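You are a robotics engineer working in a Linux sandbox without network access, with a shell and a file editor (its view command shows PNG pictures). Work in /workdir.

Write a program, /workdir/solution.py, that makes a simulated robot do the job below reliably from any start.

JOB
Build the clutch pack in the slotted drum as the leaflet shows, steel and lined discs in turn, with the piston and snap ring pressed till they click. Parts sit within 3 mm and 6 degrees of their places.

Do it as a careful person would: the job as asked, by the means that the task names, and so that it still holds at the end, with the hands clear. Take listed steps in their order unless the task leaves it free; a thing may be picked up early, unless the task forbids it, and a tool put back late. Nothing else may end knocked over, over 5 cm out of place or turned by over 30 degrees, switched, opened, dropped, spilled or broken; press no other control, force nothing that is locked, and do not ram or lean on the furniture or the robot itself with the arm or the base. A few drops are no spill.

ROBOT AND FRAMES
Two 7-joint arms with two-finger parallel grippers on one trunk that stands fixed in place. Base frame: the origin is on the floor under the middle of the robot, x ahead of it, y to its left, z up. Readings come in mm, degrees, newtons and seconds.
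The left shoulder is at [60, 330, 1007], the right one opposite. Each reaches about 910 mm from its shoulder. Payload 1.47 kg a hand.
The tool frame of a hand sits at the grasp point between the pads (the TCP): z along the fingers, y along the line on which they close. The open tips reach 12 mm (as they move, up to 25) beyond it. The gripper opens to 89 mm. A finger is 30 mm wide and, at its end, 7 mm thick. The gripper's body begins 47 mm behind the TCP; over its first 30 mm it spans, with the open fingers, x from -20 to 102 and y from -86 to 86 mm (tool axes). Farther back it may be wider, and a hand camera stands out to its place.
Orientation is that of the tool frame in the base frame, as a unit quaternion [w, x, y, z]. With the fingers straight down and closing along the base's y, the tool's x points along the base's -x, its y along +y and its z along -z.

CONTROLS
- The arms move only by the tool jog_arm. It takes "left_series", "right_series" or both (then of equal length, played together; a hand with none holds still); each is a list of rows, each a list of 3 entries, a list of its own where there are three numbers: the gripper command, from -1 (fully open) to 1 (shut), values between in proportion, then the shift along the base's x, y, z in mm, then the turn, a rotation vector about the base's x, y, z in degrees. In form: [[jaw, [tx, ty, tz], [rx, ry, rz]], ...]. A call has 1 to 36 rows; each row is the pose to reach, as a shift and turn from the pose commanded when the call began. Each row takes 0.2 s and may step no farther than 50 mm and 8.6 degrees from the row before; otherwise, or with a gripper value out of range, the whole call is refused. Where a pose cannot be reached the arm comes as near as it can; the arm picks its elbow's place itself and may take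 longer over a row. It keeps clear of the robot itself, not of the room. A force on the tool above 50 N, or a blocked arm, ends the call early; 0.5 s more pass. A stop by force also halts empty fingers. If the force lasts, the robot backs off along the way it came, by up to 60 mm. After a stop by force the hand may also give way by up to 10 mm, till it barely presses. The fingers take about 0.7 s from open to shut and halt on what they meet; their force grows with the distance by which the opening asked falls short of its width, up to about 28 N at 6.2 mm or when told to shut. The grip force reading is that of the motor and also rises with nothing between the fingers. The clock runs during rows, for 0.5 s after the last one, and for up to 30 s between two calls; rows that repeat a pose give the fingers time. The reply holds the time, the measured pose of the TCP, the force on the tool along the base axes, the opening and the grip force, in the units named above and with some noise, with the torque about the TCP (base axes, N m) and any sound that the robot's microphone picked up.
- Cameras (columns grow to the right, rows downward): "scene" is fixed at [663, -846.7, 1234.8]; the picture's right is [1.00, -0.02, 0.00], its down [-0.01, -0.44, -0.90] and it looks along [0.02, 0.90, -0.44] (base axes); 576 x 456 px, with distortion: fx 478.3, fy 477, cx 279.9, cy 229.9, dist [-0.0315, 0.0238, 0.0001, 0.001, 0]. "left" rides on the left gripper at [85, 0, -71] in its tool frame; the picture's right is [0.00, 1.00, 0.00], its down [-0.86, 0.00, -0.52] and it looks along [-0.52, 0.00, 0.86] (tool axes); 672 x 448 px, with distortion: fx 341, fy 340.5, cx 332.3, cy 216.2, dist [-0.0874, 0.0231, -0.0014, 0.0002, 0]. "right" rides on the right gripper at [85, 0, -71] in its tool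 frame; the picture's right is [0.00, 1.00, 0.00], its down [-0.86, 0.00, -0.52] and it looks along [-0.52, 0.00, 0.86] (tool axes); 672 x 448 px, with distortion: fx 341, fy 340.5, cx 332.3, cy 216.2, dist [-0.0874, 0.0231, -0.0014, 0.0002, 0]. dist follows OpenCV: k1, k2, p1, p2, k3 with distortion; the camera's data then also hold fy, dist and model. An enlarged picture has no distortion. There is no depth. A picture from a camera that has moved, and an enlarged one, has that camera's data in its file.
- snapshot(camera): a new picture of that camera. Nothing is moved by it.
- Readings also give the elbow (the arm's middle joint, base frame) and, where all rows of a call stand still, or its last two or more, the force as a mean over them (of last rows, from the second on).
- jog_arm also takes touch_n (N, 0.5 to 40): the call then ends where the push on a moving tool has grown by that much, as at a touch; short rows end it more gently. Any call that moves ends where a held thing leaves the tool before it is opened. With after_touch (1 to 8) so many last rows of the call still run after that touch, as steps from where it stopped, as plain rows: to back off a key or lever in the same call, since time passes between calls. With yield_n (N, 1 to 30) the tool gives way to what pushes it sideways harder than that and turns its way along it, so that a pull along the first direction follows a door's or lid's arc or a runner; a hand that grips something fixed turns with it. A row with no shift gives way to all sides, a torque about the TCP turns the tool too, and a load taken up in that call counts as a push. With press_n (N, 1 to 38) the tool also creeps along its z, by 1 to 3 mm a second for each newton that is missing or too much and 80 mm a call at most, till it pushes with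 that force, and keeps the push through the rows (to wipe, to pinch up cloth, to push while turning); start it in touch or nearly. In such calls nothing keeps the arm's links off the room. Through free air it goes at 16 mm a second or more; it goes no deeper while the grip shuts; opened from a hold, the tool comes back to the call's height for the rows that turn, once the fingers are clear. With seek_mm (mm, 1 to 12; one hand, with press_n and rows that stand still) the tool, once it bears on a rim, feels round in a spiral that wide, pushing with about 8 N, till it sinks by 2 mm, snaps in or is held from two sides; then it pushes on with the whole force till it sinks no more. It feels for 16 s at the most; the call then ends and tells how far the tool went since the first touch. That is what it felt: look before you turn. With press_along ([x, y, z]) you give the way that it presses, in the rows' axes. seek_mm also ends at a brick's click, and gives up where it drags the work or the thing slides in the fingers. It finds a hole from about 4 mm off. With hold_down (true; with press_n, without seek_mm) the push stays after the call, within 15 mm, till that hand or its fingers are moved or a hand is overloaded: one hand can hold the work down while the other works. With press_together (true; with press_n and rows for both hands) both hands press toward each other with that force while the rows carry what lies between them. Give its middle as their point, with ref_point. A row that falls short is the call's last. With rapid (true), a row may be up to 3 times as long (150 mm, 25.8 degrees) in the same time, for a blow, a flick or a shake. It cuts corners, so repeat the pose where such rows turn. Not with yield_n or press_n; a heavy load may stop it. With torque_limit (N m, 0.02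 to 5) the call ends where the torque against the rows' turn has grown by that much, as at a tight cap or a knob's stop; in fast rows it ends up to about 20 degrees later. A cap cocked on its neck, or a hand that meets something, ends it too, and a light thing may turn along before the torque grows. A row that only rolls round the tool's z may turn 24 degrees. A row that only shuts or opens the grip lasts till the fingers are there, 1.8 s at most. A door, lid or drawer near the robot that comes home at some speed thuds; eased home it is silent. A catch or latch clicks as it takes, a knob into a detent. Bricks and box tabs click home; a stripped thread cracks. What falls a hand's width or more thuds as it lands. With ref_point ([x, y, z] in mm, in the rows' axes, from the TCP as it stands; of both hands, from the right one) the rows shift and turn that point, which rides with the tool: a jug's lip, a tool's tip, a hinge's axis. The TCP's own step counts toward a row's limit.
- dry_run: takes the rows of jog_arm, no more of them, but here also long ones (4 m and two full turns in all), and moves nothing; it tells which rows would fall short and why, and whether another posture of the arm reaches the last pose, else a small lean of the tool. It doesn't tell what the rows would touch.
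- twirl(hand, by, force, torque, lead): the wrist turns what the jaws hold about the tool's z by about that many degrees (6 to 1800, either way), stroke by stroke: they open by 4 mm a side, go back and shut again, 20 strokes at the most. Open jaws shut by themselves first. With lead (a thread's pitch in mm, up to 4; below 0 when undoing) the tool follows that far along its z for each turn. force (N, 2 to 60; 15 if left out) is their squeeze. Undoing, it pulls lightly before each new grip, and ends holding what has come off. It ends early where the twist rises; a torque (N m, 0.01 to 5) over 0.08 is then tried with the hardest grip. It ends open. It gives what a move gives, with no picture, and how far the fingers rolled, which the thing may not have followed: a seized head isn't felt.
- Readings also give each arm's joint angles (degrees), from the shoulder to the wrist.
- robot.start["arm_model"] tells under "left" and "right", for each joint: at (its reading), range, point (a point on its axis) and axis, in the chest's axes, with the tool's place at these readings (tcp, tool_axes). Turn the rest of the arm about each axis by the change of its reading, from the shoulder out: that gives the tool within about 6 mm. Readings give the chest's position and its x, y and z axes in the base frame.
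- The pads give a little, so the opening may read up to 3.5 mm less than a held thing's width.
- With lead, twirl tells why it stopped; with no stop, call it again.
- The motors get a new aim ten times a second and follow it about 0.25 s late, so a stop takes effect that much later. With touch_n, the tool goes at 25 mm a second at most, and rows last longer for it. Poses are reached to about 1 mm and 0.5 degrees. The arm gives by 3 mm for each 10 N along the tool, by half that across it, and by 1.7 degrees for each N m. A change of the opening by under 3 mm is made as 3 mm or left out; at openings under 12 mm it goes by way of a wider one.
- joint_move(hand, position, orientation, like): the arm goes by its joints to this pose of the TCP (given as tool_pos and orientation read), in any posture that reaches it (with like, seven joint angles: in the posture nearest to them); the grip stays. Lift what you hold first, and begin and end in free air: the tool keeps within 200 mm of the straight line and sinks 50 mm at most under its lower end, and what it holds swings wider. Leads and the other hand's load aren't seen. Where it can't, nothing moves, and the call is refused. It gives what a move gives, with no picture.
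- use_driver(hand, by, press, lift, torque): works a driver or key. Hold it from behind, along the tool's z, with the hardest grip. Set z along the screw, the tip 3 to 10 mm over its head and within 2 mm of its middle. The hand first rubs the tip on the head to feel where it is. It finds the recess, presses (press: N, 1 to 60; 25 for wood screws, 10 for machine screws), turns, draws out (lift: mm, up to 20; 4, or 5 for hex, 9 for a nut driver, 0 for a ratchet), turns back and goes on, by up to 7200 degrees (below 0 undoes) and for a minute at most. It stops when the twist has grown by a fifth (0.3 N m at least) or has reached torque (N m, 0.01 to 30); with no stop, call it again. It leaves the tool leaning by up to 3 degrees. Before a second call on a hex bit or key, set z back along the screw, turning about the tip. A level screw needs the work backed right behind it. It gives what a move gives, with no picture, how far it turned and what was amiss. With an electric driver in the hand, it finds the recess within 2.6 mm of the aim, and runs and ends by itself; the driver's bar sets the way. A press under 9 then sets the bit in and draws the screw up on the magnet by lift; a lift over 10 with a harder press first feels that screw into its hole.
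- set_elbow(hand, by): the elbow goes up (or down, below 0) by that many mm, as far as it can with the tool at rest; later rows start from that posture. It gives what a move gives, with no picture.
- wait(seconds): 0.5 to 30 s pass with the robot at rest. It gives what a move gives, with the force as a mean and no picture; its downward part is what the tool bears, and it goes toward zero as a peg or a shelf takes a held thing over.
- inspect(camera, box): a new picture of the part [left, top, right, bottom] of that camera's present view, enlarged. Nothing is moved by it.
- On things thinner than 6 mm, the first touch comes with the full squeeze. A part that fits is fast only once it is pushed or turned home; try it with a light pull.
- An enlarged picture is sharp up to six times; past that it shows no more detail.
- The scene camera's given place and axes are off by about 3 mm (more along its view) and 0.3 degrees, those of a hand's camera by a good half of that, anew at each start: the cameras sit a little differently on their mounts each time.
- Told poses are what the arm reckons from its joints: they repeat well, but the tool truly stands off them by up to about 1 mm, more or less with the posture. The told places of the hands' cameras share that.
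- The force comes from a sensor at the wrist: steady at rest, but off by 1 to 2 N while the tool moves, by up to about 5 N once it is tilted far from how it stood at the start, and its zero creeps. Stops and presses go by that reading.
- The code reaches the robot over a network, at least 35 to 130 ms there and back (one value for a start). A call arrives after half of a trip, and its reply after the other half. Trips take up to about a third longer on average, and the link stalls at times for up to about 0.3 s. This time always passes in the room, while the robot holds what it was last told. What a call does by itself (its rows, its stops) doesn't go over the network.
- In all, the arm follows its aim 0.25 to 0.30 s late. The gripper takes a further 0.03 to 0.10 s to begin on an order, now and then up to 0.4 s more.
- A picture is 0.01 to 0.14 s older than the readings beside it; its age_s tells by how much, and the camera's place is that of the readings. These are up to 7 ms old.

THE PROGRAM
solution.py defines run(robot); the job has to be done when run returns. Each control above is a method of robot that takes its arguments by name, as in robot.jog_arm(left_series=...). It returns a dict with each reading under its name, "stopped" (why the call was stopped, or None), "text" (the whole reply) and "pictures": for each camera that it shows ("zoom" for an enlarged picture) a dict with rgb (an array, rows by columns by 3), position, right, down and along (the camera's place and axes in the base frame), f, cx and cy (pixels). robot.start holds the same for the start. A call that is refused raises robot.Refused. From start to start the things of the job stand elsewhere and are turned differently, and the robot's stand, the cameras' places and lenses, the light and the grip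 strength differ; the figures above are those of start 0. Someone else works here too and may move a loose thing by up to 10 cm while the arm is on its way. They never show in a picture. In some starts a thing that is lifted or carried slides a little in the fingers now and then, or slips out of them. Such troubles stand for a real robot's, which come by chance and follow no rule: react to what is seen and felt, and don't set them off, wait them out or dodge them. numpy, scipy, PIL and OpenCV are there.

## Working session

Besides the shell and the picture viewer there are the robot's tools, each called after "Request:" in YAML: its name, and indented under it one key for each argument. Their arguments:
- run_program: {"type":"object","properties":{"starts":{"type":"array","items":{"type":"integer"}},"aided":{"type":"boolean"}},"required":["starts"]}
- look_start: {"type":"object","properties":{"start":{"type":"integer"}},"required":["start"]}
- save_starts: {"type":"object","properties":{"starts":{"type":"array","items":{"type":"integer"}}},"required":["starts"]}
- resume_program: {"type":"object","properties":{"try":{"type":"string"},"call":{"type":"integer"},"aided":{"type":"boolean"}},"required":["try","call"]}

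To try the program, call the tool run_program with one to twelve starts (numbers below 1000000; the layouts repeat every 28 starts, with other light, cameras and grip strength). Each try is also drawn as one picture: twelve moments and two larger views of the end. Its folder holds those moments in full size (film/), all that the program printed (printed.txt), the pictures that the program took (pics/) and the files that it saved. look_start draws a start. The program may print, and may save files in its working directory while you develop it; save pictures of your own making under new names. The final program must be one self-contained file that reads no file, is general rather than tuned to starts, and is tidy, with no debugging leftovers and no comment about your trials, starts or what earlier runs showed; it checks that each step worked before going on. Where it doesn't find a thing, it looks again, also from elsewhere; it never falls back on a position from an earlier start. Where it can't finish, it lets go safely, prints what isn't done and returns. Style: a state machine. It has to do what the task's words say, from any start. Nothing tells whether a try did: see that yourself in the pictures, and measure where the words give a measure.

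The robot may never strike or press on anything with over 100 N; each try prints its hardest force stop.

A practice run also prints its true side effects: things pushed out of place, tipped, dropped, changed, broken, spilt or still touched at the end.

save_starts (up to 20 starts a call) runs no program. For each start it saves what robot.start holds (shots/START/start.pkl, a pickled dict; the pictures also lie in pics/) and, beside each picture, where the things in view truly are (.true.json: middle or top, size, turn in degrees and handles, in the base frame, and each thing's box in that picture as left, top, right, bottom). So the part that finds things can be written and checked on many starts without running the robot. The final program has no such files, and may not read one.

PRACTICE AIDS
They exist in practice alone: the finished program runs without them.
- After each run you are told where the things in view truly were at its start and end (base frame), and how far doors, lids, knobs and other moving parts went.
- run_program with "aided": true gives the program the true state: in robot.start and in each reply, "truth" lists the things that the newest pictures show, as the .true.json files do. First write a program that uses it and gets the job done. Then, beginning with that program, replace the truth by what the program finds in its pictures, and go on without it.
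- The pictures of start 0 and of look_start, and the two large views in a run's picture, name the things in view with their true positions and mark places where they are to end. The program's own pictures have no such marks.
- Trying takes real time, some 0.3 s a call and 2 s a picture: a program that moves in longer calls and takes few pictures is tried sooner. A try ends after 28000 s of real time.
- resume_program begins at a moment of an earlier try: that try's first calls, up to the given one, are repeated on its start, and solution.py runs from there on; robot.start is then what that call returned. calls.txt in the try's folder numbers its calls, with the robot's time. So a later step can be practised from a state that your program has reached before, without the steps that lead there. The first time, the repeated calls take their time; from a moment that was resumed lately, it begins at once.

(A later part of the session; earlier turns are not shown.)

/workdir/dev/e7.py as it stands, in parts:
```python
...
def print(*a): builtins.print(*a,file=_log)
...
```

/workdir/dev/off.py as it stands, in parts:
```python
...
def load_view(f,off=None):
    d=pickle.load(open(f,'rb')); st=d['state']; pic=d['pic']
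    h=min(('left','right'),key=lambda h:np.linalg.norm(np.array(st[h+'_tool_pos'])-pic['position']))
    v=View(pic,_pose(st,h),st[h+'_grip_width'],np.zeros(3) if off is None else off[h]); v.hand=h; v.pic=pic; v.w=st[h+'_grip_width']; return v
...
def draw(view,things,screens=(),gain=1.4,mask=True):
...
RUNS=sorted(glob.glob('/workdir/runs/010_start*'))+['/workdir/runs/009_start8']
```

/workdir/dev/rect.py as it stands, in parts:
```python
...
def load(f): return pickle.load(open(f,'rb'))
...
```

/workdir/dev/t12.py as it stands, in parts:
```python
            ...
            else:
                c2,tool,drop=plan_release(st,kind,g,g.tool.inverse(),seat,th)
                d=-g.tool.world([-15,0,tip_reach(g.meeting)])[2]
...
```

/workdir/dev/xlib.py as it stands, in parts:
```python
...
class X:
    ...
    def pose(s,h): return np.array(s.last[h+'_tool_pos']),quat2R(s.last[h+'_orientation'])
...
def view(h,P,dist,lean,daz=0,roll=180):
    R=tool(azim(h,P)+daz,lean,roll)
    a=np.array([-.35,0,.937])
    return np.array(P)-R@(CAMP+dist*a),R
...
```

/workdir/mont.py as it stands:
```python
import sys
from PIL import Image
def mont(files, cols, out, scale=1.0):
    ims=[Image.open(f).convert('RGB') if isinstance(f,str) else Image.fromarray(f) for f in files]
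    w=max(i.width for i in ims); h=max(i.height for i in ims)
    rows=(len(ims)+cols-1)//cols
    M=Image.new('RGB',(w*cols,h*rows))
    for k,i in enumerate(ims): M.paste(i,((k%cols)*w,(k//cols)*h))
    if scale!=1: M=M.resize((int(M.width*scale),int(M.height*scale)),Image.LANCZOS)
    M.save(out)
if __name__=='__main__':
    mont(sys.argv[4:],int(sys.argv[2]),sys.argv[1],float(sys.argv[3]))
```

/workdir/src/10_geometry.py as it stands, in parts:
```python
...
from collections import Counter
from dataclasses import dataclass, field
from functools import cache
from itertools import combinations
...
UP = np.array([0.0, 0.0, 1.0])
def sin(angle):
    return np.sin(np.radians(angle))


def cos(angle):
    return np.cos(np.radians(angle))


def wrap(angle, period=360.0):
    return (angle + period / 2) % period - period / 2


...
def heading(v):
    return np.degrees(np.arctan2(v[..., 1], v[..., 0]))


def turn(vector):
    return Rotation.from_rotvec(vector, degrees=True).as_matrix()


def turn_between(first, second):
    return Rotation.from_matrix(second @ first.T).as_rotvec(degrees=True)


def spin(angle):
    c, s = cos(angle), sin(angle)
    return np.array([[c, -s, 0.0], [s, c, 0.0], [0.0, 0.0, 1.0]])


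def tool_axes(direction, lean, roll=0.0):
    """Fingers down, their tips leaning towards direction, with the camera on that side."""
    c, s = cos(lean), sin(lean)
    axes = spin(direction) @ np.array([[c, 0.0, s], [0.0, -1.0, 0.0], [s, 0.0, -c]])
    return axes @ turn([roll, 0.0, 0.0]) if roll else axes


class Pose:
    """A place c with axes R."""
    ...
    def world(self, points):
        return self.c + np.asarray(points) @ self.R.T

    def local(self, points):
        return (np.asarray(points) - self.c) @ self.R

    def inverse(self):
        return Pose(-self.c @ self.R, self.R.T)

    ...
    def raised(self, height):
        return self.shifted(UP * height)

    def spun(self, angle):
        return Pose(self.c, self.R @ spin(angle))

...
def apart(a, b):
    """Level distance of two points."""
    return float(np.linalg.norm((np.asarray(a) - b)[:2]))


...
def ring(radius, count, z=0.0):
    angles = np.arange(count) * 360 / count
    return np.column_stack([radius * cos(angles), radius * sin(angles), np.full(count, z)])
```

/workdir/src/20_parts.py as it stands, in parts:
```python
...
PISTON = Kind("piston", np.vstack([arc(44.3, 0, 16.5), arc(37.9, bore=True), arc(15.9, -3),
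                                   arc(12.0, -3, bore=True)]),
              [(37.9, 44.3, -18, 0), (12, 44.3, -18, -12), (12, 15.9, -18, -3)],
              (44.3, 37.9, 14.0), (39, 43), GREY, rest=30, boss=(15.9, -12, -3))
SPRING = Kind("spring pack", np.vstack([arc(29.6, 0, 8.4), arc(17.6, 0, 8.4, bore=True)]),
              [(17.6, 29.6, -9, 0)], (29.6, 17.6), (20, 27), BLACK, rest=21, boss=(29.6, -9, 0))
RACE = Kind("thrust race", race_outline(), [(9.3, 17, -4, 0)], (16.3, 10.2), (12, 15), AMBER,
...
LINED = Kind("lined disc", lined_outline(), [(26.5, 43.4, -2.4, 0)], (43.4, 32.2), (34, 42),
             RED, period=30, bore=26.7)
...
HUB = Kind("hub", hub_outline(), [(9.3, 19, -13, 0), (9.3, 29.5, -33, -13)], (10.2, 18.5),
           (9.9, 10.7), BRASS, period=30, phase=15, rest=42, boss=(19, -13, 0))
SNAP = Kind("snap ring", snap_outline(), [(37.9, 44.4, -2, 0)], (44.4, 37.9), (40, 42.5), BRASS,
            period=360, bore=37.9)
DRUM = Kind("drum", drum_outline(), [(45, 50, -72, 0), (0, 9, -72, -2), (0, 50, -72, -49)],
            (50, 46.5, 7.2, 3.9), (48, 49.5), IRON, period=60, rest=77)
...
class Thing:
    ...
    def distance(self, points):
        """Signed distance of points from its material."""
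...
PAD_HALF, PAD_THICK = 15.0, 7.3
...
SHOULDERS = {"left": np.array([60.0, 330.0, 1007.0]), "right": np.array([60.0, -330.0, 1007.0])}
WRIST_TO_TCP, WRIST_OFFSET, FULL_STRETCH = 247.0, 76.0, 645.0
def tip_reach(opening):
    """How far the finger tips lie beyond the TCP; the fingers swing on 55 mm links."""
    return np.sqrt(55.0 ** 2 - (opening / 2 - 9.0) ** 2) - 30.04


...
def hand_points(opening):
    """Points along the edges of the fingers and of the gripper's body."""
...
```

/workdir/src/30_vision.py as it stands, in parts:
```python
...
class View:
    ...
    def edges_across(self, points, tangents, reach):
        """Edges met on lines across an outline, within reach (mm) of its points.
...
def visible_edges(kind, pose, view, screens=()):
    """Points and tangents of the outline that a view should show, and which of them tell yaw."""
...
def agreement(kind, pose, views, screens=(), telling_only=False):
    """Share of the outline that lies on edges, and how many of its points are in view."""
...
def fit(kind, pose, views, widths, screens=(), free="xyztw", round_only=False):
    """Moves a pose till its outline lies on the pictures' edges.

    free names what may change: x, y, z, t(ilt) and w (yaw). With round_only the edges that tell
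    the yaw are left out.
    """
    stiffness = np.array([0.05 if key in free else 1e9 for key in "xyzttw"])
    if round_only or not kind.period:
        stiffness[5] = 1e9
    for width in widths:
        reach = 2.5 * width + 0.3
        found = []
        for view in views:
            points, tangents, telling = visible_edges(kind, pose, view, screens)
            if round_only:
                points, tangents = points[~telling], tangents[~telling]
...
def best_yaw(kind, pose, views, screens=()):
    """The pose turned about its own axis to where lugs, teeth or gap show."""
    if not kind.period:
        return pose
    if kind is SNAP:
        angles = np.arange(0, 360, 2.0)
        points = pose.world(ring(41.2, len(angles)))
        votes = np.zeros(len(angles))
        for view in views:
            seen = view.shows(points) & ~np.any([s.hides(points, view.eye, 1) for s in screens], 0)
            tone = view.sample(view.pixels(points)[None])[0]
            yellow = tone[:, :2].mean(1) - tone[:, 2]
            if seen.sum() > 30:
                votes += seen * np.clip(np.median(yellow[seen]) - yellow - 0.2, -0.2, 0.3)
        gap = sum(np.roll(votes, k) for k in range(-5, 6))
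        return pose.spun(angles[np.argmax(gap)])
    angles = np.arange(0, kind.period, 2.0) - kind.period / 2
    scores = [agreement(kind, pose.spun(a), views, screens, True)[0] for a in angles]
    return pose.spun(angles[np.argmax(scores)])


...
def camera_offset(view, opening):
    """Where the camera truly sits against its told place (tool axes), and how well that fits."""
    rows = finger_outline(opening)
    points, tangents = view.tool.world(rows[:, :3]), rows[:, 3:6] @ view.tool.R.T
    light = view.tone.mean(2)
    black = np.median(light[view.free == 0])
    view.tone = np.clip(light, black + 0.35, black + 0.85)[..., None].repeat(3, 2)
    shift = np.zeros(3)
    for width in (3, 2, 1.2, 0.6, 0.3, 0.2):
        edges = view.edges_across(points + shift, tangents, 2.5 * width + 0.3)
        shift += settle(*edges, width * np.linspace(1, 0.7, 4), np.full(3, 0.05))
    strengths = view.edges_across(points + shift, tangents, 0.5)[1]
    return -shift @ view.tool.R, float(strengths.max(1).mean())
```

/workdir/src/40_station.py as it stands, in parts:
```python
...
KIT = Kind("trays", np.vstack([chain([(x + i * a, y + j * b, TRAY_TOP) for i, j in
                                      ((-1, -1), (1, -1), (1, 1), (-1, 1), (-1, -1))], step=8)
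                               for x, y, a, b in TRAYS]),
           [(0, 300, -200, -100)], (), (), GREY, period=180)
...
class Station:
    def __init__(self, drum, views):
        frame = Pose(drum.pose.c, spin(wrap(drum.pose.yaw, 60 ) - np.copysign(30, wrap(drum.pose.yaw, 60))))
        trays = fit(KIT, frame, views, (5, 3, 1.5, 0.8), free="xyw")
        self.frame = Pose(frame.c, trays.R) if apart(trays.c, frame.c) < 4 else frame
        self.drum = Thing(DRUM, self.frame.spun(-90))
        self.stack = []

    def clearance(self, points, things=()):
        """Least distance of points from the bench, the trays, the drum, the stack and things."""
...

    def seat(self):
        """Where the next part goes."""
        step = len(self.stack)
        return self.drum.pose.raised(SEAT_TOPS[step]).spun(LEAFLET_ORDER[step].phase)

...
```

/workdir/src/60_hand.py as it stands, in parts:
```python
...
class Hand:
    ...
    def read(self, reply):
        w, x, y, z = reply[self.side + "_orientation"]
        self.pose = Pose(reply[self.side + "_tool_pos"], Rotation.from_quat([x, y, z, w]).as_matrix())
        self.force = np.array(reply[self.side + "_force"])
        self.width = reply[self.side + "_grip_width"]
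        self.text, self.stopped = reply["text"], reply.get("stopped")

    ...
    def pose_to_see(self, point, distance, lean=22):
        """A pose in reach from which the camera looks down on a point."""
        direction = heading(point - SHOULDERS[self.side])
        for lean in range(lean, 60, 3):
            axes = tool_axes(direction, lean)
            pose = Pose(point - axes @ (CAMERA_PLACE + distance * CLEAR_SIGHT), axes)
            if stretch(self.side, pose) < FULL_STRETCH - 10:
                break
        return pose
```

```bash
cd /workdir && cat runs/013_start*/log.txt | cut -c1-200
```

```text
True [-0.8 -0.8 -4.8]
True [ 2.4 -0.4 -2.2]
steel disc [619. 101. 764.]
l0 d5 half 15 ok True [-0.3  0.8  3.1] [0.5 0.5] -0.2 s0.77 | [-0.2  0.8  2.9] [0.4 0.5] -0.2 s0.77 
l10 d8 half 15 ok True [0.1 0.  1.7] [0.6 0.5] -0.2 s0.76 | [0.2 0.5 1.8] [0.6 0.5] -0.2 s0.76 
l16 d9 half 16 ok True [-3.3  0.4 -5. ] [-11.6  11. ] -0.5 s0.29 | [ -6.2   1.1 -22.9] [ 0.3 -1.6] -0.2 s0.68 
l16 d6 half 11 ok True [-2.   0.5  0.5] [-0.5  0.3] 0.3 s0.76 | [-1.8  0.7  0.4] [-0.5  0.3] 0.4 s0.75 
l22 d9 half 13 ok True [-3.6  0.2  0. ] [-0.1  0. ] 0.1 s0.78 | [-3.6  0.2 -0. ] [-0.1  0. ] 0.2 s0.79 
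l22 d7 half 10 ok True [-0.8  0.5  0.6] [-0.2  0.2] -0.2 s0.81 | [-0.4  0.7  0.5] [-0.2  0.2] -0.2 s0.81 
l22 d4 half 6 ok True [-0.8  0.1  2.2] [ 0.3 -0.3] 0.0 s0.79 | [-0.8  0.6  1.8] [ 0.4 -0.3] -0.0 s0.80 
l30 d9 half 10 ok True [-2.   0.2  0.7] [-0.2 -1. ] 0.4 s0.79 | [-1.8  0.4  0.5] [ 0.2 -0.8] 0.2 s0.78 
l30 d5 half 6 ok True [-1.1  0.3  1.8] [ 0.  -0.7] -0.2 s0.79 | [-0.9  0.6  2. ] [ 0.  -0.8] -0.0 s0.79 
l36 d8 half 8 ok True [-0.9  0.4  1.5] [ 0.2 -1.3] -0.1 s0.77 | [-0.4  0.7  1.6] [ 0.1 -1.3] 0.0 s0.78 
l0 d3 half 15 ok True [0.  0.5 1.9] [0.2 1.3] 0.4 s0.76 | [ -3.5  -1.5 -10.2] [-2.   9.2] -28.4 s0.25 
lost [618.  101.6 769.8] 15.783658650593344 0.24834513678259054
lined disc [ 620. -200.  764.]
l0 d5 half 15 ok True [0.5 0.2 0.4] [0.3 0.4] 0.2 s0.85 | [0.5 0.3 0.7] [0.6 0.4] 0.3 s0.85 
l10 d8 half 15 ok True [0.2 0.  0.5] [0.  0.3] 0.3 s0.89 | [ 0.1 -0.1  0.3] [0.  0.4] 0.3 s0.88 
l16 d9 half 16 ok True [0.2 0.2 0.1] [0.  0.6] 0.5 s0.88 | [-0.2  0.5  0.3] [0.  0.6] 0.5 s0.88 
l16 d6 half 11 ok True [-0.7  0.3  0.7] [0.2 0.5] 0.2 s0.88 | [-0.6 -0.   0.6] [0.2 0.5] 0.2 s0.88 
l22 d9 half 13 ok True [-0.5  0.   0.6] [0.  0.4] 0.2 s0.89 | [-0.5  0.3  0.5] [0.  0.4] 0.3 s0.89 
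l22 d7 half 10 ok True [0.1 0.2 0.8] [-0.1  0.3] -0.0 s0.89 | [-0.   0.   0.9] [-0.1  0.3] -0.0 s0.89 
l30 d9 half 10 ok True [0.2 0.1 1. ] [-0.2  0.3] -0.0 s0.90 | [ 0.3 -0.2  0.9] [-0.2  0.3] -0.0 s0.90 
l0 d3 half 15 ok True [0.5 0.  0.6] [0.1 0.5] 0.4 s0.86 | [ 0.5 -0.   0.6] [0.1 0.4] 0.4 s0.86 
snap ring [ 619. -467.  764.]
l0 d5 half 15 ok True [ 0.5 -0.   2.2] [0.3 0.6] -125.2 s0.74 | [0.6 0.  2.3] [-0.1  0.6] -122.0 s0.73 
l10 d8 half 15 ok True [0.6 0.2 1.8] [0.3 0.5] 1.0 s0.73 | [0.5 0.3 2. ] [0.3 0.3] 0.8 s0.73 
l16 d9 half 16 ok True [-0.2 -0.   1.7] [0.1 2. ] 0.9 s0.64 | [-0.3  0.4  1.3] [0.1 2.2] 1.2 s0.64 
l16 d6 half 11 ok True [-0.6  0.2  1.4] [0.4 2.6] -0.4 s0.64 | [-0.4  0.6  1.4] [0.3 2.8] -0.3 s0.65 
l22 d9 half 13 ok True [-0.6  0.1  1.8] [-0.  2.] -3.1 s0.66 | [-0.6  0.5  1.8] [-0.2  2.2] -5.2 s0.65 
l22 d7 half 10 ok True [-0.4  0.2  2.3] [-1.1  1.7] -27.9 s0.62 | [-0.3  0.   1.9] [-1.1  1.6] -32.5 s0.62 
l22 d4 half 6 ok True [-0.5  0.   2.6] [0.4 0.1] -27.4 s0.62 | [-0.6  0.5  2.4] [1.1 0.3] -27.7 s0.63 
l30 d9 half 10 ok True [-1.5  0.2  2.1] [-0.1  1.7] 26.6 s0.69 | [-1.7  0.4  2.2] [-0.2  1.5] 28.8 s0.69 
l30 d5 half 6 ok True [-0.1 -0.   2.2] [-0.2 -0.1] -96.8 s0.65 | [-0.3  0.1  2.2] [-0.3 -0.2] -97.2 s0.65 
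l36 d8 half 8 ok True [ -1.4   4.4 -14.9] [-1.5  9.5] 3.0 s0.45 | [ -1.3   1.7 -14.5] [10.8  8.6] 0.7 s0.44 
l0 d3 half 15 ok True [0.9 0.  0.7] [-3.9  2.1] -124.2 s0.74 | [ 3.7 -2.1 -3.3] [20.3 12.8] -132.8 s0.24 
lost [ 620.  -472.5  766.5] 5.370739247313303 0.43263524745238724
True [ 1.9 -0.2  0.2]
True [-0.6  1.8  3.5]
steel disc [620. 230. 764.]
l0 d5 half 15 ok True [-0.7 -0.  -0.3] [0.  0.2] 0.3 s0.73 | [-0.7  0.  -0.3] [0.  0.2] 0.3 s0.73 
l10 d8 half 15 ok True [-0.3 -0.8 -1.1] [-0.8  0.6] 0.7 s0.72 | [-0.3 -0.8 -1.2] [-0.7  0.7] 0.7 s0.72 
l16 d9 half 16 ok True [-0.4 -0.4 -0. ] [-0.1  0.9] 1.4 s0.74 | [-0.3 -0.4 -0.1] [-0.   1.2] 1.3 s0.75 
l16 d6 half 11 ok True [-0.6 -0.2  0.6] [-0.1  1.2] 0.6 s0.74 | [-0.8 -0.3  0.6] [-0.1  1.2] 0.7 s0.73 
l22 d9 half 13 ok True [-0.8 -0.5  0.3] [-0.3 -0.1] 0.5 s0.75 | [-0.9 -0.3  0.2] [-0.3 -0.1] 0.6 s0.75 
l22 d7 half 10 ok True [-1.1 -0.3  0.3] [-0.5  0.5] 0.6 s0.76 | [-1.1 -0.2  0.2] [-0.4  0.5] 0.5 s0.75 
l22 d4 half 6 ok True [-0.9  0.3  1. ] [-0.2  0.4] -0.1 s0.75 | [-1.   0.3  0.9] [-0.1  0.6] -0.1 s0.75 
l30 d9 half 10 ok True [ -5.4   3.6 -26.2] [-0.5 -0.1] -4.3 s0.70 | [ -5.5   3.9 -26.2] [-0.4 -0.1] -4.3 s0.71 
l30 d5 half 6 ok True [-2.  -0.1  1.1] [-0.2 -0.8] -0.0 s0.77 | [-2.  -0.1  0.9] [-0.3 -0.8] 0.0 s0.80 
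l36 d8 half 8 ok True [-1.3  0.1  0.5] [-0.5 -0.8] 0.0 s0.76 | [-1.3 -0.1  0.7] [-0.4 -0.8] -0.0 s0.76 
l0 d3 half 15 ok True [ 6.  -0.2 -3.4] [-11.2  17.2] -1.8 s0.19 | [-0.2 -1.4 -6.2] [ 0.6 -9. ] 26.2 s0.15 
l12 d3 half 7 ok True [-0.6 -0.   0.3] [-0.6  0.1] 0.2 s0.73 | [-0.   0.4  0.1] [-0.6  0.2] 0.3 s0.73 
lined disc [ 620. -200.  764.]
l0 d5 half 15 ok True [ 0.3 -0.3  0.6] [-0.2  0. ] 0.0 s0.86 | [-0.4 -0.2  0.7] [-0.3 -0. ] -0.1 s0.86 
l10 d8 half 15 ok True [0.4 0.2 0.5] [0.1 0.4] 0.4 s0.88 | [0.3 0.1 0.3] [0.1 0.4] 0.3 s0.88 
l16 d9 half 16 ok True [ 0.   0.5 -0.2] [0.4 0.2] 0.2 s0.88 | [ 0.3  0.5 -0.1] [0.3 0.2] 0.3 s0.88 
l16 d6 half 11 ok True [-0.3  0.1 -0.1] [ 0.4 -0. ] -0.5 s0.89 | [-0.4  0.1 -0.1] [ 0.4 -0. ] -0.5 s0.88 
l22 d9 half 13 ok True [0.2 0.3 0.4] [ 0.1 -0. ] -0.2 s0.88 | [ 0.2  0.2 -0. ] [0.1 0. ] -0.1 s0.88 
l22 d7 half 10 ok True [-0.4 -0.1 -0. ] [ 0.2 -0.1] -0.3 s0.88 | [-0.4 -0.   0.1] [ 0.2 -0.1] -0.3 s0.88 
l30 d9 half 10 ok True [-0.7 -0.1  0.1] [ 0.4 -0.2] -0.3 s0.88 | [-0.2 -0.1 -0. ] [ 0.2 -0.3] -0.4 s0.88 
l0 d3 half 15 ok True [-2.7 -1.1  0.4] [ 6.5 11.3] 2.3 s0.19 | [-2.6 -0.6  1.7] [ 2.3 10.5] -2.0 s0.21 
snap ring [ 622. -458.  764.]
l0 d5 half 15 ok True [ 0.7 -0.1  1.9] [0.  0.3] -101.7 s0.72 | [ 0.5 -0.1  2.1] [-0.   0.2] -96.6 s0.72 
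l10 d8 half 15 ok True [-0.8 -0.1  2.2] [ 0.1 -1.3] -1.3 s0.75 | [-0.8 -0.3  1.9] [ 0.  -1.4] -2.4 s0.75 
l16 d9 half 16 ok True [-0.7 -0.5  1.1] [-0.   1.4] 2.3 s0.70 | [-0.8 -0.3  1. ] [0.  1.6] 3.3 s0.70 
l16 d6 half 11 ok True [-1.2 -0.   1.9] [0.9 1.5] -1.4 s0.68 | [-0.8  0.4  1.6] [0.9 1.5] 0.0 s0.68 
l22 d9 half 13 ok False [  0.2   4.6 -14.7] [-10.9   8.1] 1.5 s0.41 | [  1.2   2.3 -15.5] [ 9.3 13.7] 0.9 s0.42 
l22 d7 half 10 ok False [ 2.3  2.  -7. ] [-26.5  -8.1] -90.8 s0.34 | [ 2.7  2.2 -6.5] [-27.1  -7.3] -90.7 s0.35 
lost [ 620.1 -456.9  765.5] 25.355088804802264 0.32923086128700124
```

```bash
cd /workdir && cat > src/50_planning.py <<'EOF'
# ---------------------------------------------------------------------------------------------
# Planning: every choice has a cost, which is infinite where it can't be done
# ---------------------------------------------------------------------------------------------
HOVER = 14.0        # of a carried part or the finger tips over the drum's rim


@dataclass(frozen=True, eq=False)
class Grasp:
    side: str
    tool: Pose          # in the part's frame
    meeting: int        # opening at which the fingers meet the part
    coming: int         # openings to ask for
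    holding: int
    leaving: int
    cost: float


def stretch(side, place, axes):
    """Distance from the shoulder to the wrist."""
    x, y, z = np.einsum("...i,...ij->j...", SHOULDERS[side] - place, axes)
    return np.hypot(z + WRIST_TO_TCP, np.hypot(x, y) - WRIST_OFFSET)


def reach_costs(side, frame, turns, tool, top):
    """Costs of a tool pose, given in a frame, for turns of that frame; also lifted to a height."""
    spins = frame.R @ spin(turns)
    place, axes = frame.c + spins @ tool.c, spins @ tool.R
    lifted = place + UP * (top - frame.c[2])
    longest = np.maximum(stretch(side, place, axes), stretch(side, lifted, axes))
    direction = heading(axes[..., 0])
    twist = direction - heading(place - SHOULDERS[side])
    costs = (np.maximum(longest - FULL_STRETCH + 15, 0) / 15) ** 2 + (twist / 70) ** 2
    usable = (longest < FULL_STRETCH) & (np.abs(direction) < 89) & (axes[:, 2, 2] < -cos(50))
    return np.where(usable, costs, np.inf)


def room_cost(clearance):
    return 3 * np.exp(-clearance / 0.8) if clearance > 0.25 else np.inf


def with_low_corners_at(x, z, lean, opening):
    """The tool's pose, leaning towards x, with the low corners of its finger tips at x and z."""
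    axes = tool_axes(0, lean)
    return Pose(np.array([x, 0, z]) - axes @ [-PAD_HALF, 0, tip_reach(opening)], axes)


def spread_grasps(kind, side, lean):
    """Fingers spread in the bore, with the turns about it at which both find something to hold."""
    slope = max(np.tan(np.radians(lean)), 1e-6)
    for depth in np.arange(3.0, 9.5):
        near, far = -depth * slope, min(2 * PAD_HALF * cos(lean), depth / slope)
        half = (far - near) / 2
        cost = 0.8 * max(5.5 - depth, 0) ** 2 + 0.04 * lean
        if kind is LINED:
            turns = np.arange(15, 360, 30)      # two teeth bear on each finger's back
            across = min(25.2, np.sqrt(30.3 ** 2 - half ** 2))
            cost += 0.6 * max(12 - half, 0)
        else:
            turns = np.arange(0, 360, 10)
            across = np.sqrt(kind.bore ** 2 - half ** 2)
            if depth - 2 * PAD_HALF * sin(lean) < 2.5:      # the tips' sloping ends bear
                cost += 1.0 + 0.05 * (half - 8) ** 2 + 0.3 * max(depth - 7, 0)
        if kind is SNAP:
            corner = np.degrees(np.arctan2(half, across))
            turns = turns[np.abs(np.abs(wrap(turns + 90, 180)) - corner) > 16]
        meeting = round(2 * (across - PAD_THICK))
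        tool = with_low_corners_at(-half - near, -depth, lean, meeting)
        yield Grasp(side, tool, meeting, meeting - 6, meeting + 8, meeting - 5, cost), turns


def pinch_grasps(kind, side, lean):
    radius, bottom, top = kind.boss
    meeting = round(2 * radius)
    leaving = meeting + (2 if kind is SPRING else 5)
    for inset in (PAD_HALF * cos(lean), 10.0, 6.5):
        for depth in np.arange(3.0, -bottom + 4):
            length = min(depth - inset * np.tan(np.radians(lean)), -bottom) + top
            if length > 2:
                cost = 16 / length - 0.05 * inset + 0.06 * lean
                tool = with_low_corners_at(-inset, -depth, lean, meeting)
                yield (Grasp(side, tool, meeting, meeting + 8, 0, leaving, cost),
                       np.arange(0, 360, 10))


def release_turns(station, kind, seat):
    """The turns about a seat's axis that leave a part sitting equally well."""
    return np.arange(0, 360, kind.period if kind.period and station.holds(seat) else 10)


def plan_release(station, kind, grasp, held, seat, things):
    """Cost, and pose of the tool, of the best way to let a held part go on or just over a seat."""
    greatest_drop = 0 if kind in (PISTON, HUB) else 16 if kind.bore else 10
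    turns = release_turns(station, kind, seat)
    costs = reach_costs(grasp.side, seat, turns, held.inverse(), station.hover(kind))
    points = np.vstack([hand_points(grasp.meeting), hand_points(grasp.leaving)])
    least, best = np.inf, None
    for k in np.argsort(costs):
        tool, drop = seat.spun(turns[k]) @ held.inverse(), 0.0
        while drop <= greatest_drop and costs[k] + 0.15 * drop < least:
            room = station.clearance(tool.raised(drop).world(points), things)
            cost = costs[k] + 0.15 * drop + room_cost(room)
            if cost < least:
                least, best = cost, tool.raised(drop)
            drop += max(1.0, np.floor(-room))
    return least, best


def plan_grasp(station, thing, seat, things, sides=tuple(SHOULDERS), spurned=()):
    """The best grasp with which a hand can take a part and put it on a seat, or None."""
    kind, options = thing.kind, []
    period, top = kind.period if kind.period and station.holds(seat) else 10, station.hover(kind)
    for side in sides:
        for lean in range(0, 42, 3):
            for grasp, turns in (spread_grasps if kind.bore else pinch_grasps)(kind, side, lean):
                taking = grasp.cost + reach_costs(side, thing.pose, turns, grasp.tool, top)
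                putting = reach_costs(side, seat, np.arange(0, 360, 5), grasp.tool, top)
                putting = putting.reshape(-1, int(period) // 5).min(0)[turns % int(period) // 5]
                options += [(a + b, a, angle, grasp) for a, b, angle in zip(taking, putting, turns)
                            if a + b < np.inf]
    least, best, releases = np.inf, None, {}
    for bound, cost, angle, grasp in sorted(options, key=lambda option: option[0]):
        key = grasp, angle % period
        if bound >= least:
            break
        if cost + releases.get(key, 0) >= least:
            continue
        tool = Pose(np.zeros(3), spin(angle)) @ grasp.tool
        at = thing.pose @ tool
        coming, meeting = at.world(hand_points(grasp.coming)), at.world(hand_points(grasp.meeting))
        cost += room_cost(min(station.clearance(np.vstack([coming, meeting]), things),
                              thing.distance(coming).min() + 0.8))
        cost += 4 * sum(np.linalg.norm(turn_between(old.R, at.R)) < 14 for old in spurned)
        if cost < least and key not in releases:
            releases[key] = plan_release(station, kind, grasp, tool.inverse(), seat, things)[0]
        if cost + releases.get(key, 0) < least:
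            least = cost + releases[key]
            best = replace(grasp, tool=tool, cost=least)
    return best


def plan_press(station, seat):
    """Hand, opening and tool pose that set both finger tips on a diameter of the snap ring."""
    least, best, opening = np.inf, None, 72
    turns = np.array([a for a in range(0, 360, 10) if abs(wrap(a + 90, 180)) > 25])
    for side in SHOULDERS:
        for lean in range(15, 42, 3):
            tool = with_low_corners_at(0, 0, lean, opening)
            for angle, cost in zip(turns, reach_costs(side, seat, turns, tool, station.hover(SNAP))):
                if cost + 0.05 * lean < least:
                    at = seat.spun(angle) @ tool
                    cost += 0.05 * lean + room_cost(station.clearance(at.world(hand_points(opening))))
                    if cost < least:
                        least, best = cost, (side, opening, at)
    return best


EOF
python3 - <<'EOF'
def edit(f,*pairs):
    s=open(f).read()
    for a,b in pairs:
        assert a in s,(f,a)
        s=s.replace(a,b)
    open(f,'w').write(s)
edit('src/10_geometry.py',("dataclass, field\n","dataclass, field, replace\n"),
('''    c, s = cos(angle), sin(angle)
    return np.array([[c, -s, 0.0], [s, c, 0.0], [0.0, 0.0, 1.0]])''','''    c, s = cos(angle), sin(angle)
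    return np.array([[c, s, 0 * c], [-s, c, 0 * c], [0 * c, 0 * c, 0 * c + 1]]).T'''),
('''def tool_axes(direction, lean, roll=0.0):''','''def tool_axes(direction, lean):'''),
('''    axes = spin(direction) @ np.array([[c, 0.0, s], [0.0, -1.0, 0.0], [s, 0.0, -c]])
    return axes @ turn([roll, 0.0, 0.0]) if roll else axes''','''    return spin(direction) @ np.array([[c, 0.0, s], [0.0, -1.0, 0.0], [s, 0.0, -c]])'''))
edit('src/20_parts.py',("BLACK, rest=21, boss=(29.6, -9, 0))","BLACK, period=360, phase=90, rest=21,\n              boss=(29.6, -9, 0))"))
edit('src/30_vision.py',('''    if not kind.period:
        return pose
    if kind is SNAP''','''    if not kind.outline[:, 7].any():
        return pose
    if kind is SNAP'''),("if round_only or not kind.period:","if round_only or not kind.outline[:, 7].any():"),
('''    light = view.tone.mean(2)
    black = np.median(light[view.free == 0])
    view.tone = np.clip(light, black + 0.35, black + 0.85)[..., None].repeat(3, 2)
    shift = np.zeros(3)
    for width in (3, 2, 1.2, 0.6, 0.3, 0.2):
        edges''','''    light = view.tone.mean(2, keepdims=True).repeat(3, 2)
    black = np.median(light[view.free == 0])
    silhouette = np.clip(light, black + 0.35, black + 0.85)
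    plain = cv2.GaussianBlur(view.rgb.astype(np.float32) / 70, (0, 0), 0.8)
    shift = np.zeros(3)
    for width in (3, 2, 1.2, 0.6, 0.4, 0.3, 0.2):
        view.tone = silhouette if width > 0.5 else plain
        edges'''))
edit('src/60_hand.py',("stretch(self.side, pose)","stretch(self.side, pose.c, pose.R)"))
edit('src/40_station.py',('''        frame = Pose(drum.pose.c, spin(wrap(drum.pose.yaw, 60 ) - np.copysign(30, wrap(drum.pose.yaw, 60))))
''','''        frame = Pose(drum.pose.c, spin(wrap(drum.pose.yaw + 90, 60)))
'''),('''    def seat(self):''','''    def holds(self, pose):
        """Whether a pose lies within the drum's bore."""
        return apart(pose.c, self.frame.c) < 25

    def hover(self, kind):
        """Height of a part's top face at which it passes over the drum."""
        return self.frame.c[2] + HOVER + max(kind.height, 10)

    def seat(self):'''))
EOF
cat > dev/t13.py <<'EOF'
exec(open('/workdir/dev/off.py').read())
O=pickle.load(open('tmp/offs.pkl','rb')); D=[]
for r in RUNS:
    for h in('left','right'):
        v=load_view(r+f'/fing_{h}.pkl'); off,q=camera_offset(v,v.w); D.append(np.r_[off-O[r,h],q])
D=np.array(D); print(D.mean(0),D.std(0),D[:,3].min())
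for r in RUNS[:4]:
    off={h:O[r,h] for h in('left','right')}; vs=[load_view(f,off) for f in sorted(glob.glob(r+'/sv_*.pkl'))]
    S=pickle.load(open('tmp/scenes.pkl','rb'))[r]; n,c,R=[s for s in S if s[0]=='drum'][0]
    fr=Pose(c,spin(wrap(Pose(c,R).yaw+90,60))); p=fit(KIT,fr,vs,(5,3,1.5,.8),free='xyw'); print(fr.c,fr.yaw,p.c,p.yaw,agreement(KIT,p,vs))
mont([draw(v,[Thing(KIT,p)],mask=False) for v in vs],3,'tmp/a.png',.8)
EOF
python3 dev/t13.py; sed -i 's/c2,tool,drop=plan_release(st,kind,g,g.tool.inverse(),seat,th)/c2,tool=plan_release(st,kind,g,g.tool.inverse(),seat,th); drop=(tool@g.tool.inverse()).c[2]-seat.c[2]/' dev/t12.py; python3 dev/t12.py 1 8
```

```text
[-0.08  0.03 -0.14  0.98] [0.06 0.04 0.07 0.02] 0.9250674247741699
[745.66  49.27 826.55] 0.09005457094258418 [748.01  50.29 826.55] 0.052521595561292274 (0.39805045418641144, 910)
[744.67 -49.77 827.09] -0.19857286667573248 [745.28 -50.06 827.09] 0.4941307514813803 (0.29336787249361607, 896)
[745.2  -50.42 828.12] -0.3862388494110008 [747.09 -50.04 828.12] -0.27039816913387127 (0.27945092253531384, 905)
[745.82 -49.96 826.5 ] -0.2934336119338923 [749.23 -50.03 826.5 ] 0.024891491653529555 (0.3834637037620132, 912)
_start1|18s|pist l l9 d12 a-0 h0 c3|spri NONE [-156.   40.  -56.] t1|thru l l9 d7 a-85 h6 c5|stee l l18 d5 a3 h3 c3|line r l21 d8 a8 h7 c3|stee l l9 d8 a8 h9 c3|line l l12 d5 a-16 h3 c2|stee l l18 d5 a-3 h6 c3|line r l18 d7 a12 h5 c3|line l l18 d7 a-13 h5 c3|back l l18 d5 a74 h4 c4|hub r l21 d12 a-7 h0 c3|snap r l24 d3 a51 h5 c11
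_start8|15s|pist l l30 d10 a-9 h0 c8|spri r l0 d5 a60 h9 c6|thru r l3 d5 a85 h4 c5|stee r l6 d6 a6 h6 c2|line r l12 d5 a-9 h3 c2|stee r l18 d5 a-2 h6 c3|line r l12 d5 a-17 h3 c2|stee l l36 d6 a-58 h7 c4|line r l12 d5 a18 h3 c2|line* r l12 d4 a41 h2 c6|back l l36 d5 a9 h4 c4|hub r l9 d12 a-20 h0 c2|snap r l3 d6 a-2 h7 c2
```

```bash
cd /workdir && cat > dev/t14.py <<'EOF'
exec(open('/workdir/dev/off.py').read())
O=pickle.load(open('tmp/offs.pkl','rb')); DY=dict(zip(RUNS,[50,-50,-50,-50,-50,-50,-50,-50,0,-50,-50,-50,-150]))
acc={}
for r in RUNS:
    off={h:O[r,h] for h in('left','right')}; fr=Pose([745,DY[r],827.])
    for f in sorted(glob.glob(r+'/sv_*.pkl')):
        v=load_view(f,off); pts,tan,_=visible_edges(KIT,fr,v)
        if len(pts)<5: continue
        o,s,sw=v.edges_across(pts,tan,5); b=np.argmax(s,1); o=o[np.arange(len(o)),b]; L=fr.local(pts)
        for j in range(len(pts)):
            ax=1 if abs(tan[j,0])>.5 else 0
            acc.setdefault(('xy'[ax],round(L[j,ax],1)),[]).append(o[j]/sw[j,ax])
for k in sorted(acc): print(k,len(acc[k]),k[1]+np.percentile(acc[k],[25,50,75]))
EOF
python3 dev/t14.py
```

```text
('x', np.float64(-190.0)) 584 [-190.99 -190.34 -189.2 ]
('x', np.float64(-178.0)) 3058 [-180.15 -179.6  -178.79]
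('x', np.float64(-120.0)) 681 [-119.   -118.4  -117.54]
('x', np.float64(61.0)) 2992 [63.18 63.84 64.88]
('y', np.float64(-469.0)) 725 [-467.92 -467.26 -466.65]
('y', np.float64(-91.0)) 1106 [-92.11 -91.66 -91.03]
('y', np.float64(-76.0)) 292 [-76.29 -75.87 -75.22]
('y', np.float64(76.0)) 311 [75.37 75.98 76.81]
('y', np.float64(91.0)) 1131 [91.14 91.7  92.65]
('y', np.float64(469.0)) 783 [467.41 468.08 468.97]
```

```bash
cd /workdir && sed -i 's/^TRAYS = .*/TRAYS = [(-58, 280, 121.5, 188), (-58, -280, 121.5, 188), (-154.5, 0, 36, 76)]/' src/40_station.py && python3 dev/t13.py | tail -4; cat > dev/t15.py <<'EOF'
exec(open('/workdir/dev/off.py').read())
st=Station(Thing(DRUM,Pose([745,50,827],spin(-90))),[]); st.stack.append(Thing(PISTON,st.seat())); seat=st.seat()
for lean in (6,9,12):
  for g,turns in pinch_grasps(SPRING,'left',lean):
    lc=g.tool.world([-15,0,tip_reach(g.meeting)])
    if -lc[2] not in (4,5,6) and abs(lc[2]+5)>.1: continue
    tool=seat@g.tool
    print(lean,lc,reach_costs('left',seat,np.array([0]),g.tool,st.hover(SPRING)),np.array([[st.clearance(tool.raised(d).world(hand_points(w))) for d in (6,8,10,12)] for w in (g.meeting,g.leaving)]).ravel())
EOF
python3 dev/t15.py
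```

```text
[745.66  49.27 826.55] 0.09005457094258418 [745.1   50.91 826.55] 0.04247770222540593 (0.5409396152124926, 924)
[744.67 -49.77 827.09] -0.19857286667573248 [744.49 -50.61 827.09] 0.04546657157456947 (0.600881335730607, 897)
[745.2  -50.42 828.12] -0.3862388494110008 [745.88 -50.32 828.12] 0.001777710011346626 (0.5824584342134315, 914)
[745.82 -49.96 826.5 ] -0.2934336119338923 [746.4  -49.89 826.5 ] -0.010487327082641714 (0.6039917967873434, 925)
6 [-14.92   0.    -4.  ] [inf] [-1.    0.76  0.81  0.87 -0.59 -0.23 -0.17 -0.11]
6 [-14.92   0.    -5.  ] [inf] [-1.81  0.    0.76  0.81 -1.59 -0.23 -0.17 -0.11]
6 [-14.92   0.    -6.  ] [inf] [-1.81 -1.    0.76  0.81 -2.59 -0.59 -0.23 -0.17]
6 [-10.   0.  -4.] [inf] [-0.23  0.51  0.51  0.51 -0.59 -0.45 -0.45 -0.45]
6 [-10.   0.  -5.] [inf] [-0.23  0.    0.51  0.51 -1.21 -0.45 -0.45 -0.45]
6 [-10.   0.  -6.] [inf] [-0.59 -0.23  0.51  0.51 -1.21 -0.59 -0.45 -0.45]
6 [-6.5  0.  -4. ] [inf] [-0.52 -0.52 -0.52 -0.52 -1.45 -1.45 -1.45 -1.45]
6 [-6.5  0.  -5. ] [inf] [-0.52 -0.52 -0.52 -0.52 -1.45 -1.45 -1.45 -1.45]
6 [-6.5  0.  -6. ] [inf] [-0.83 -0.52 -0.52 -0.52 -1.45 -1.45 -1.45 -1.45]
9 [-14.82   0.    -5.  ] [0.15] [-1.77  0.    0.43  0.5  -1.59 -0.58 -0.48 -0.39]
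9 [-14.82   0.    -6.  ] [0.15] [-1.77 -1.    0.4   0.5  -2.59 -0.59 -0.48 -0.48]
9 [-10.   0.  -4.] [0.38] [-0.23  0.66  0.66  0.66 -0.59 -0.29 -0.29 -0.29]
9 [-10.   0.  -5.] [0.37] [-0.23  0.    0.66  0.66 -1.22 -0.29 -0.29 -0.29]
9 [-10.   0.  -6.] [0.36] [-0.33 -0.23  0.66  0.66 -1.22 -0.59 -0.29 -0.29]
9 [-6.5  0.  -4. ] [0.64] [-0.32 -0.32 -0.32 -0.32 -1.25 -1.25 -1.25 -1.25]
9 [-6.5  0.  -5. ] [0.63] [-0.32 -0.32 -0.32 -0.32 -1.25 -1.25 -1.25 -1.25]
9 [-6.5  0.  -6. ] [0.61] [-0.32 -0.32 -0.32 -0.32 -1.25 -1.25 -1.25 -1.25]
12 [-14.67   0.    -6.  ] [0.1] [-1.72 -1.    0.01  0.16 -2.6  -0.97 -0.83 -0.69]
12 [-10.   0.  -5.] [0.1] [-0.23  0.    0.82  0.82 -1.22 -0.13 -0.13 -0.13]
12 [-10.   0.  -6.] [0.1] [-0.37 -0.23  0.82  0.82 -1.22 -0.6  -0.13 -0.13]
12 [-6.5  0.  -4. ] [0.1] [-0.11 -0.11 -0.11 -0.11 -1.04 -1.04 -1.04 -1.04]
12 [-6.5  0.  -5. ] [0.1] [-0.11 -0.11 -0.11 -0.11 -1.04 -1.04 -1.04 -1.04]
12 [-6.5  0.  -6. ] [0.1] [-0.11 -0.11 -0.11 -0.11 -1.04 -1.04 -1.04 -1.04]
```

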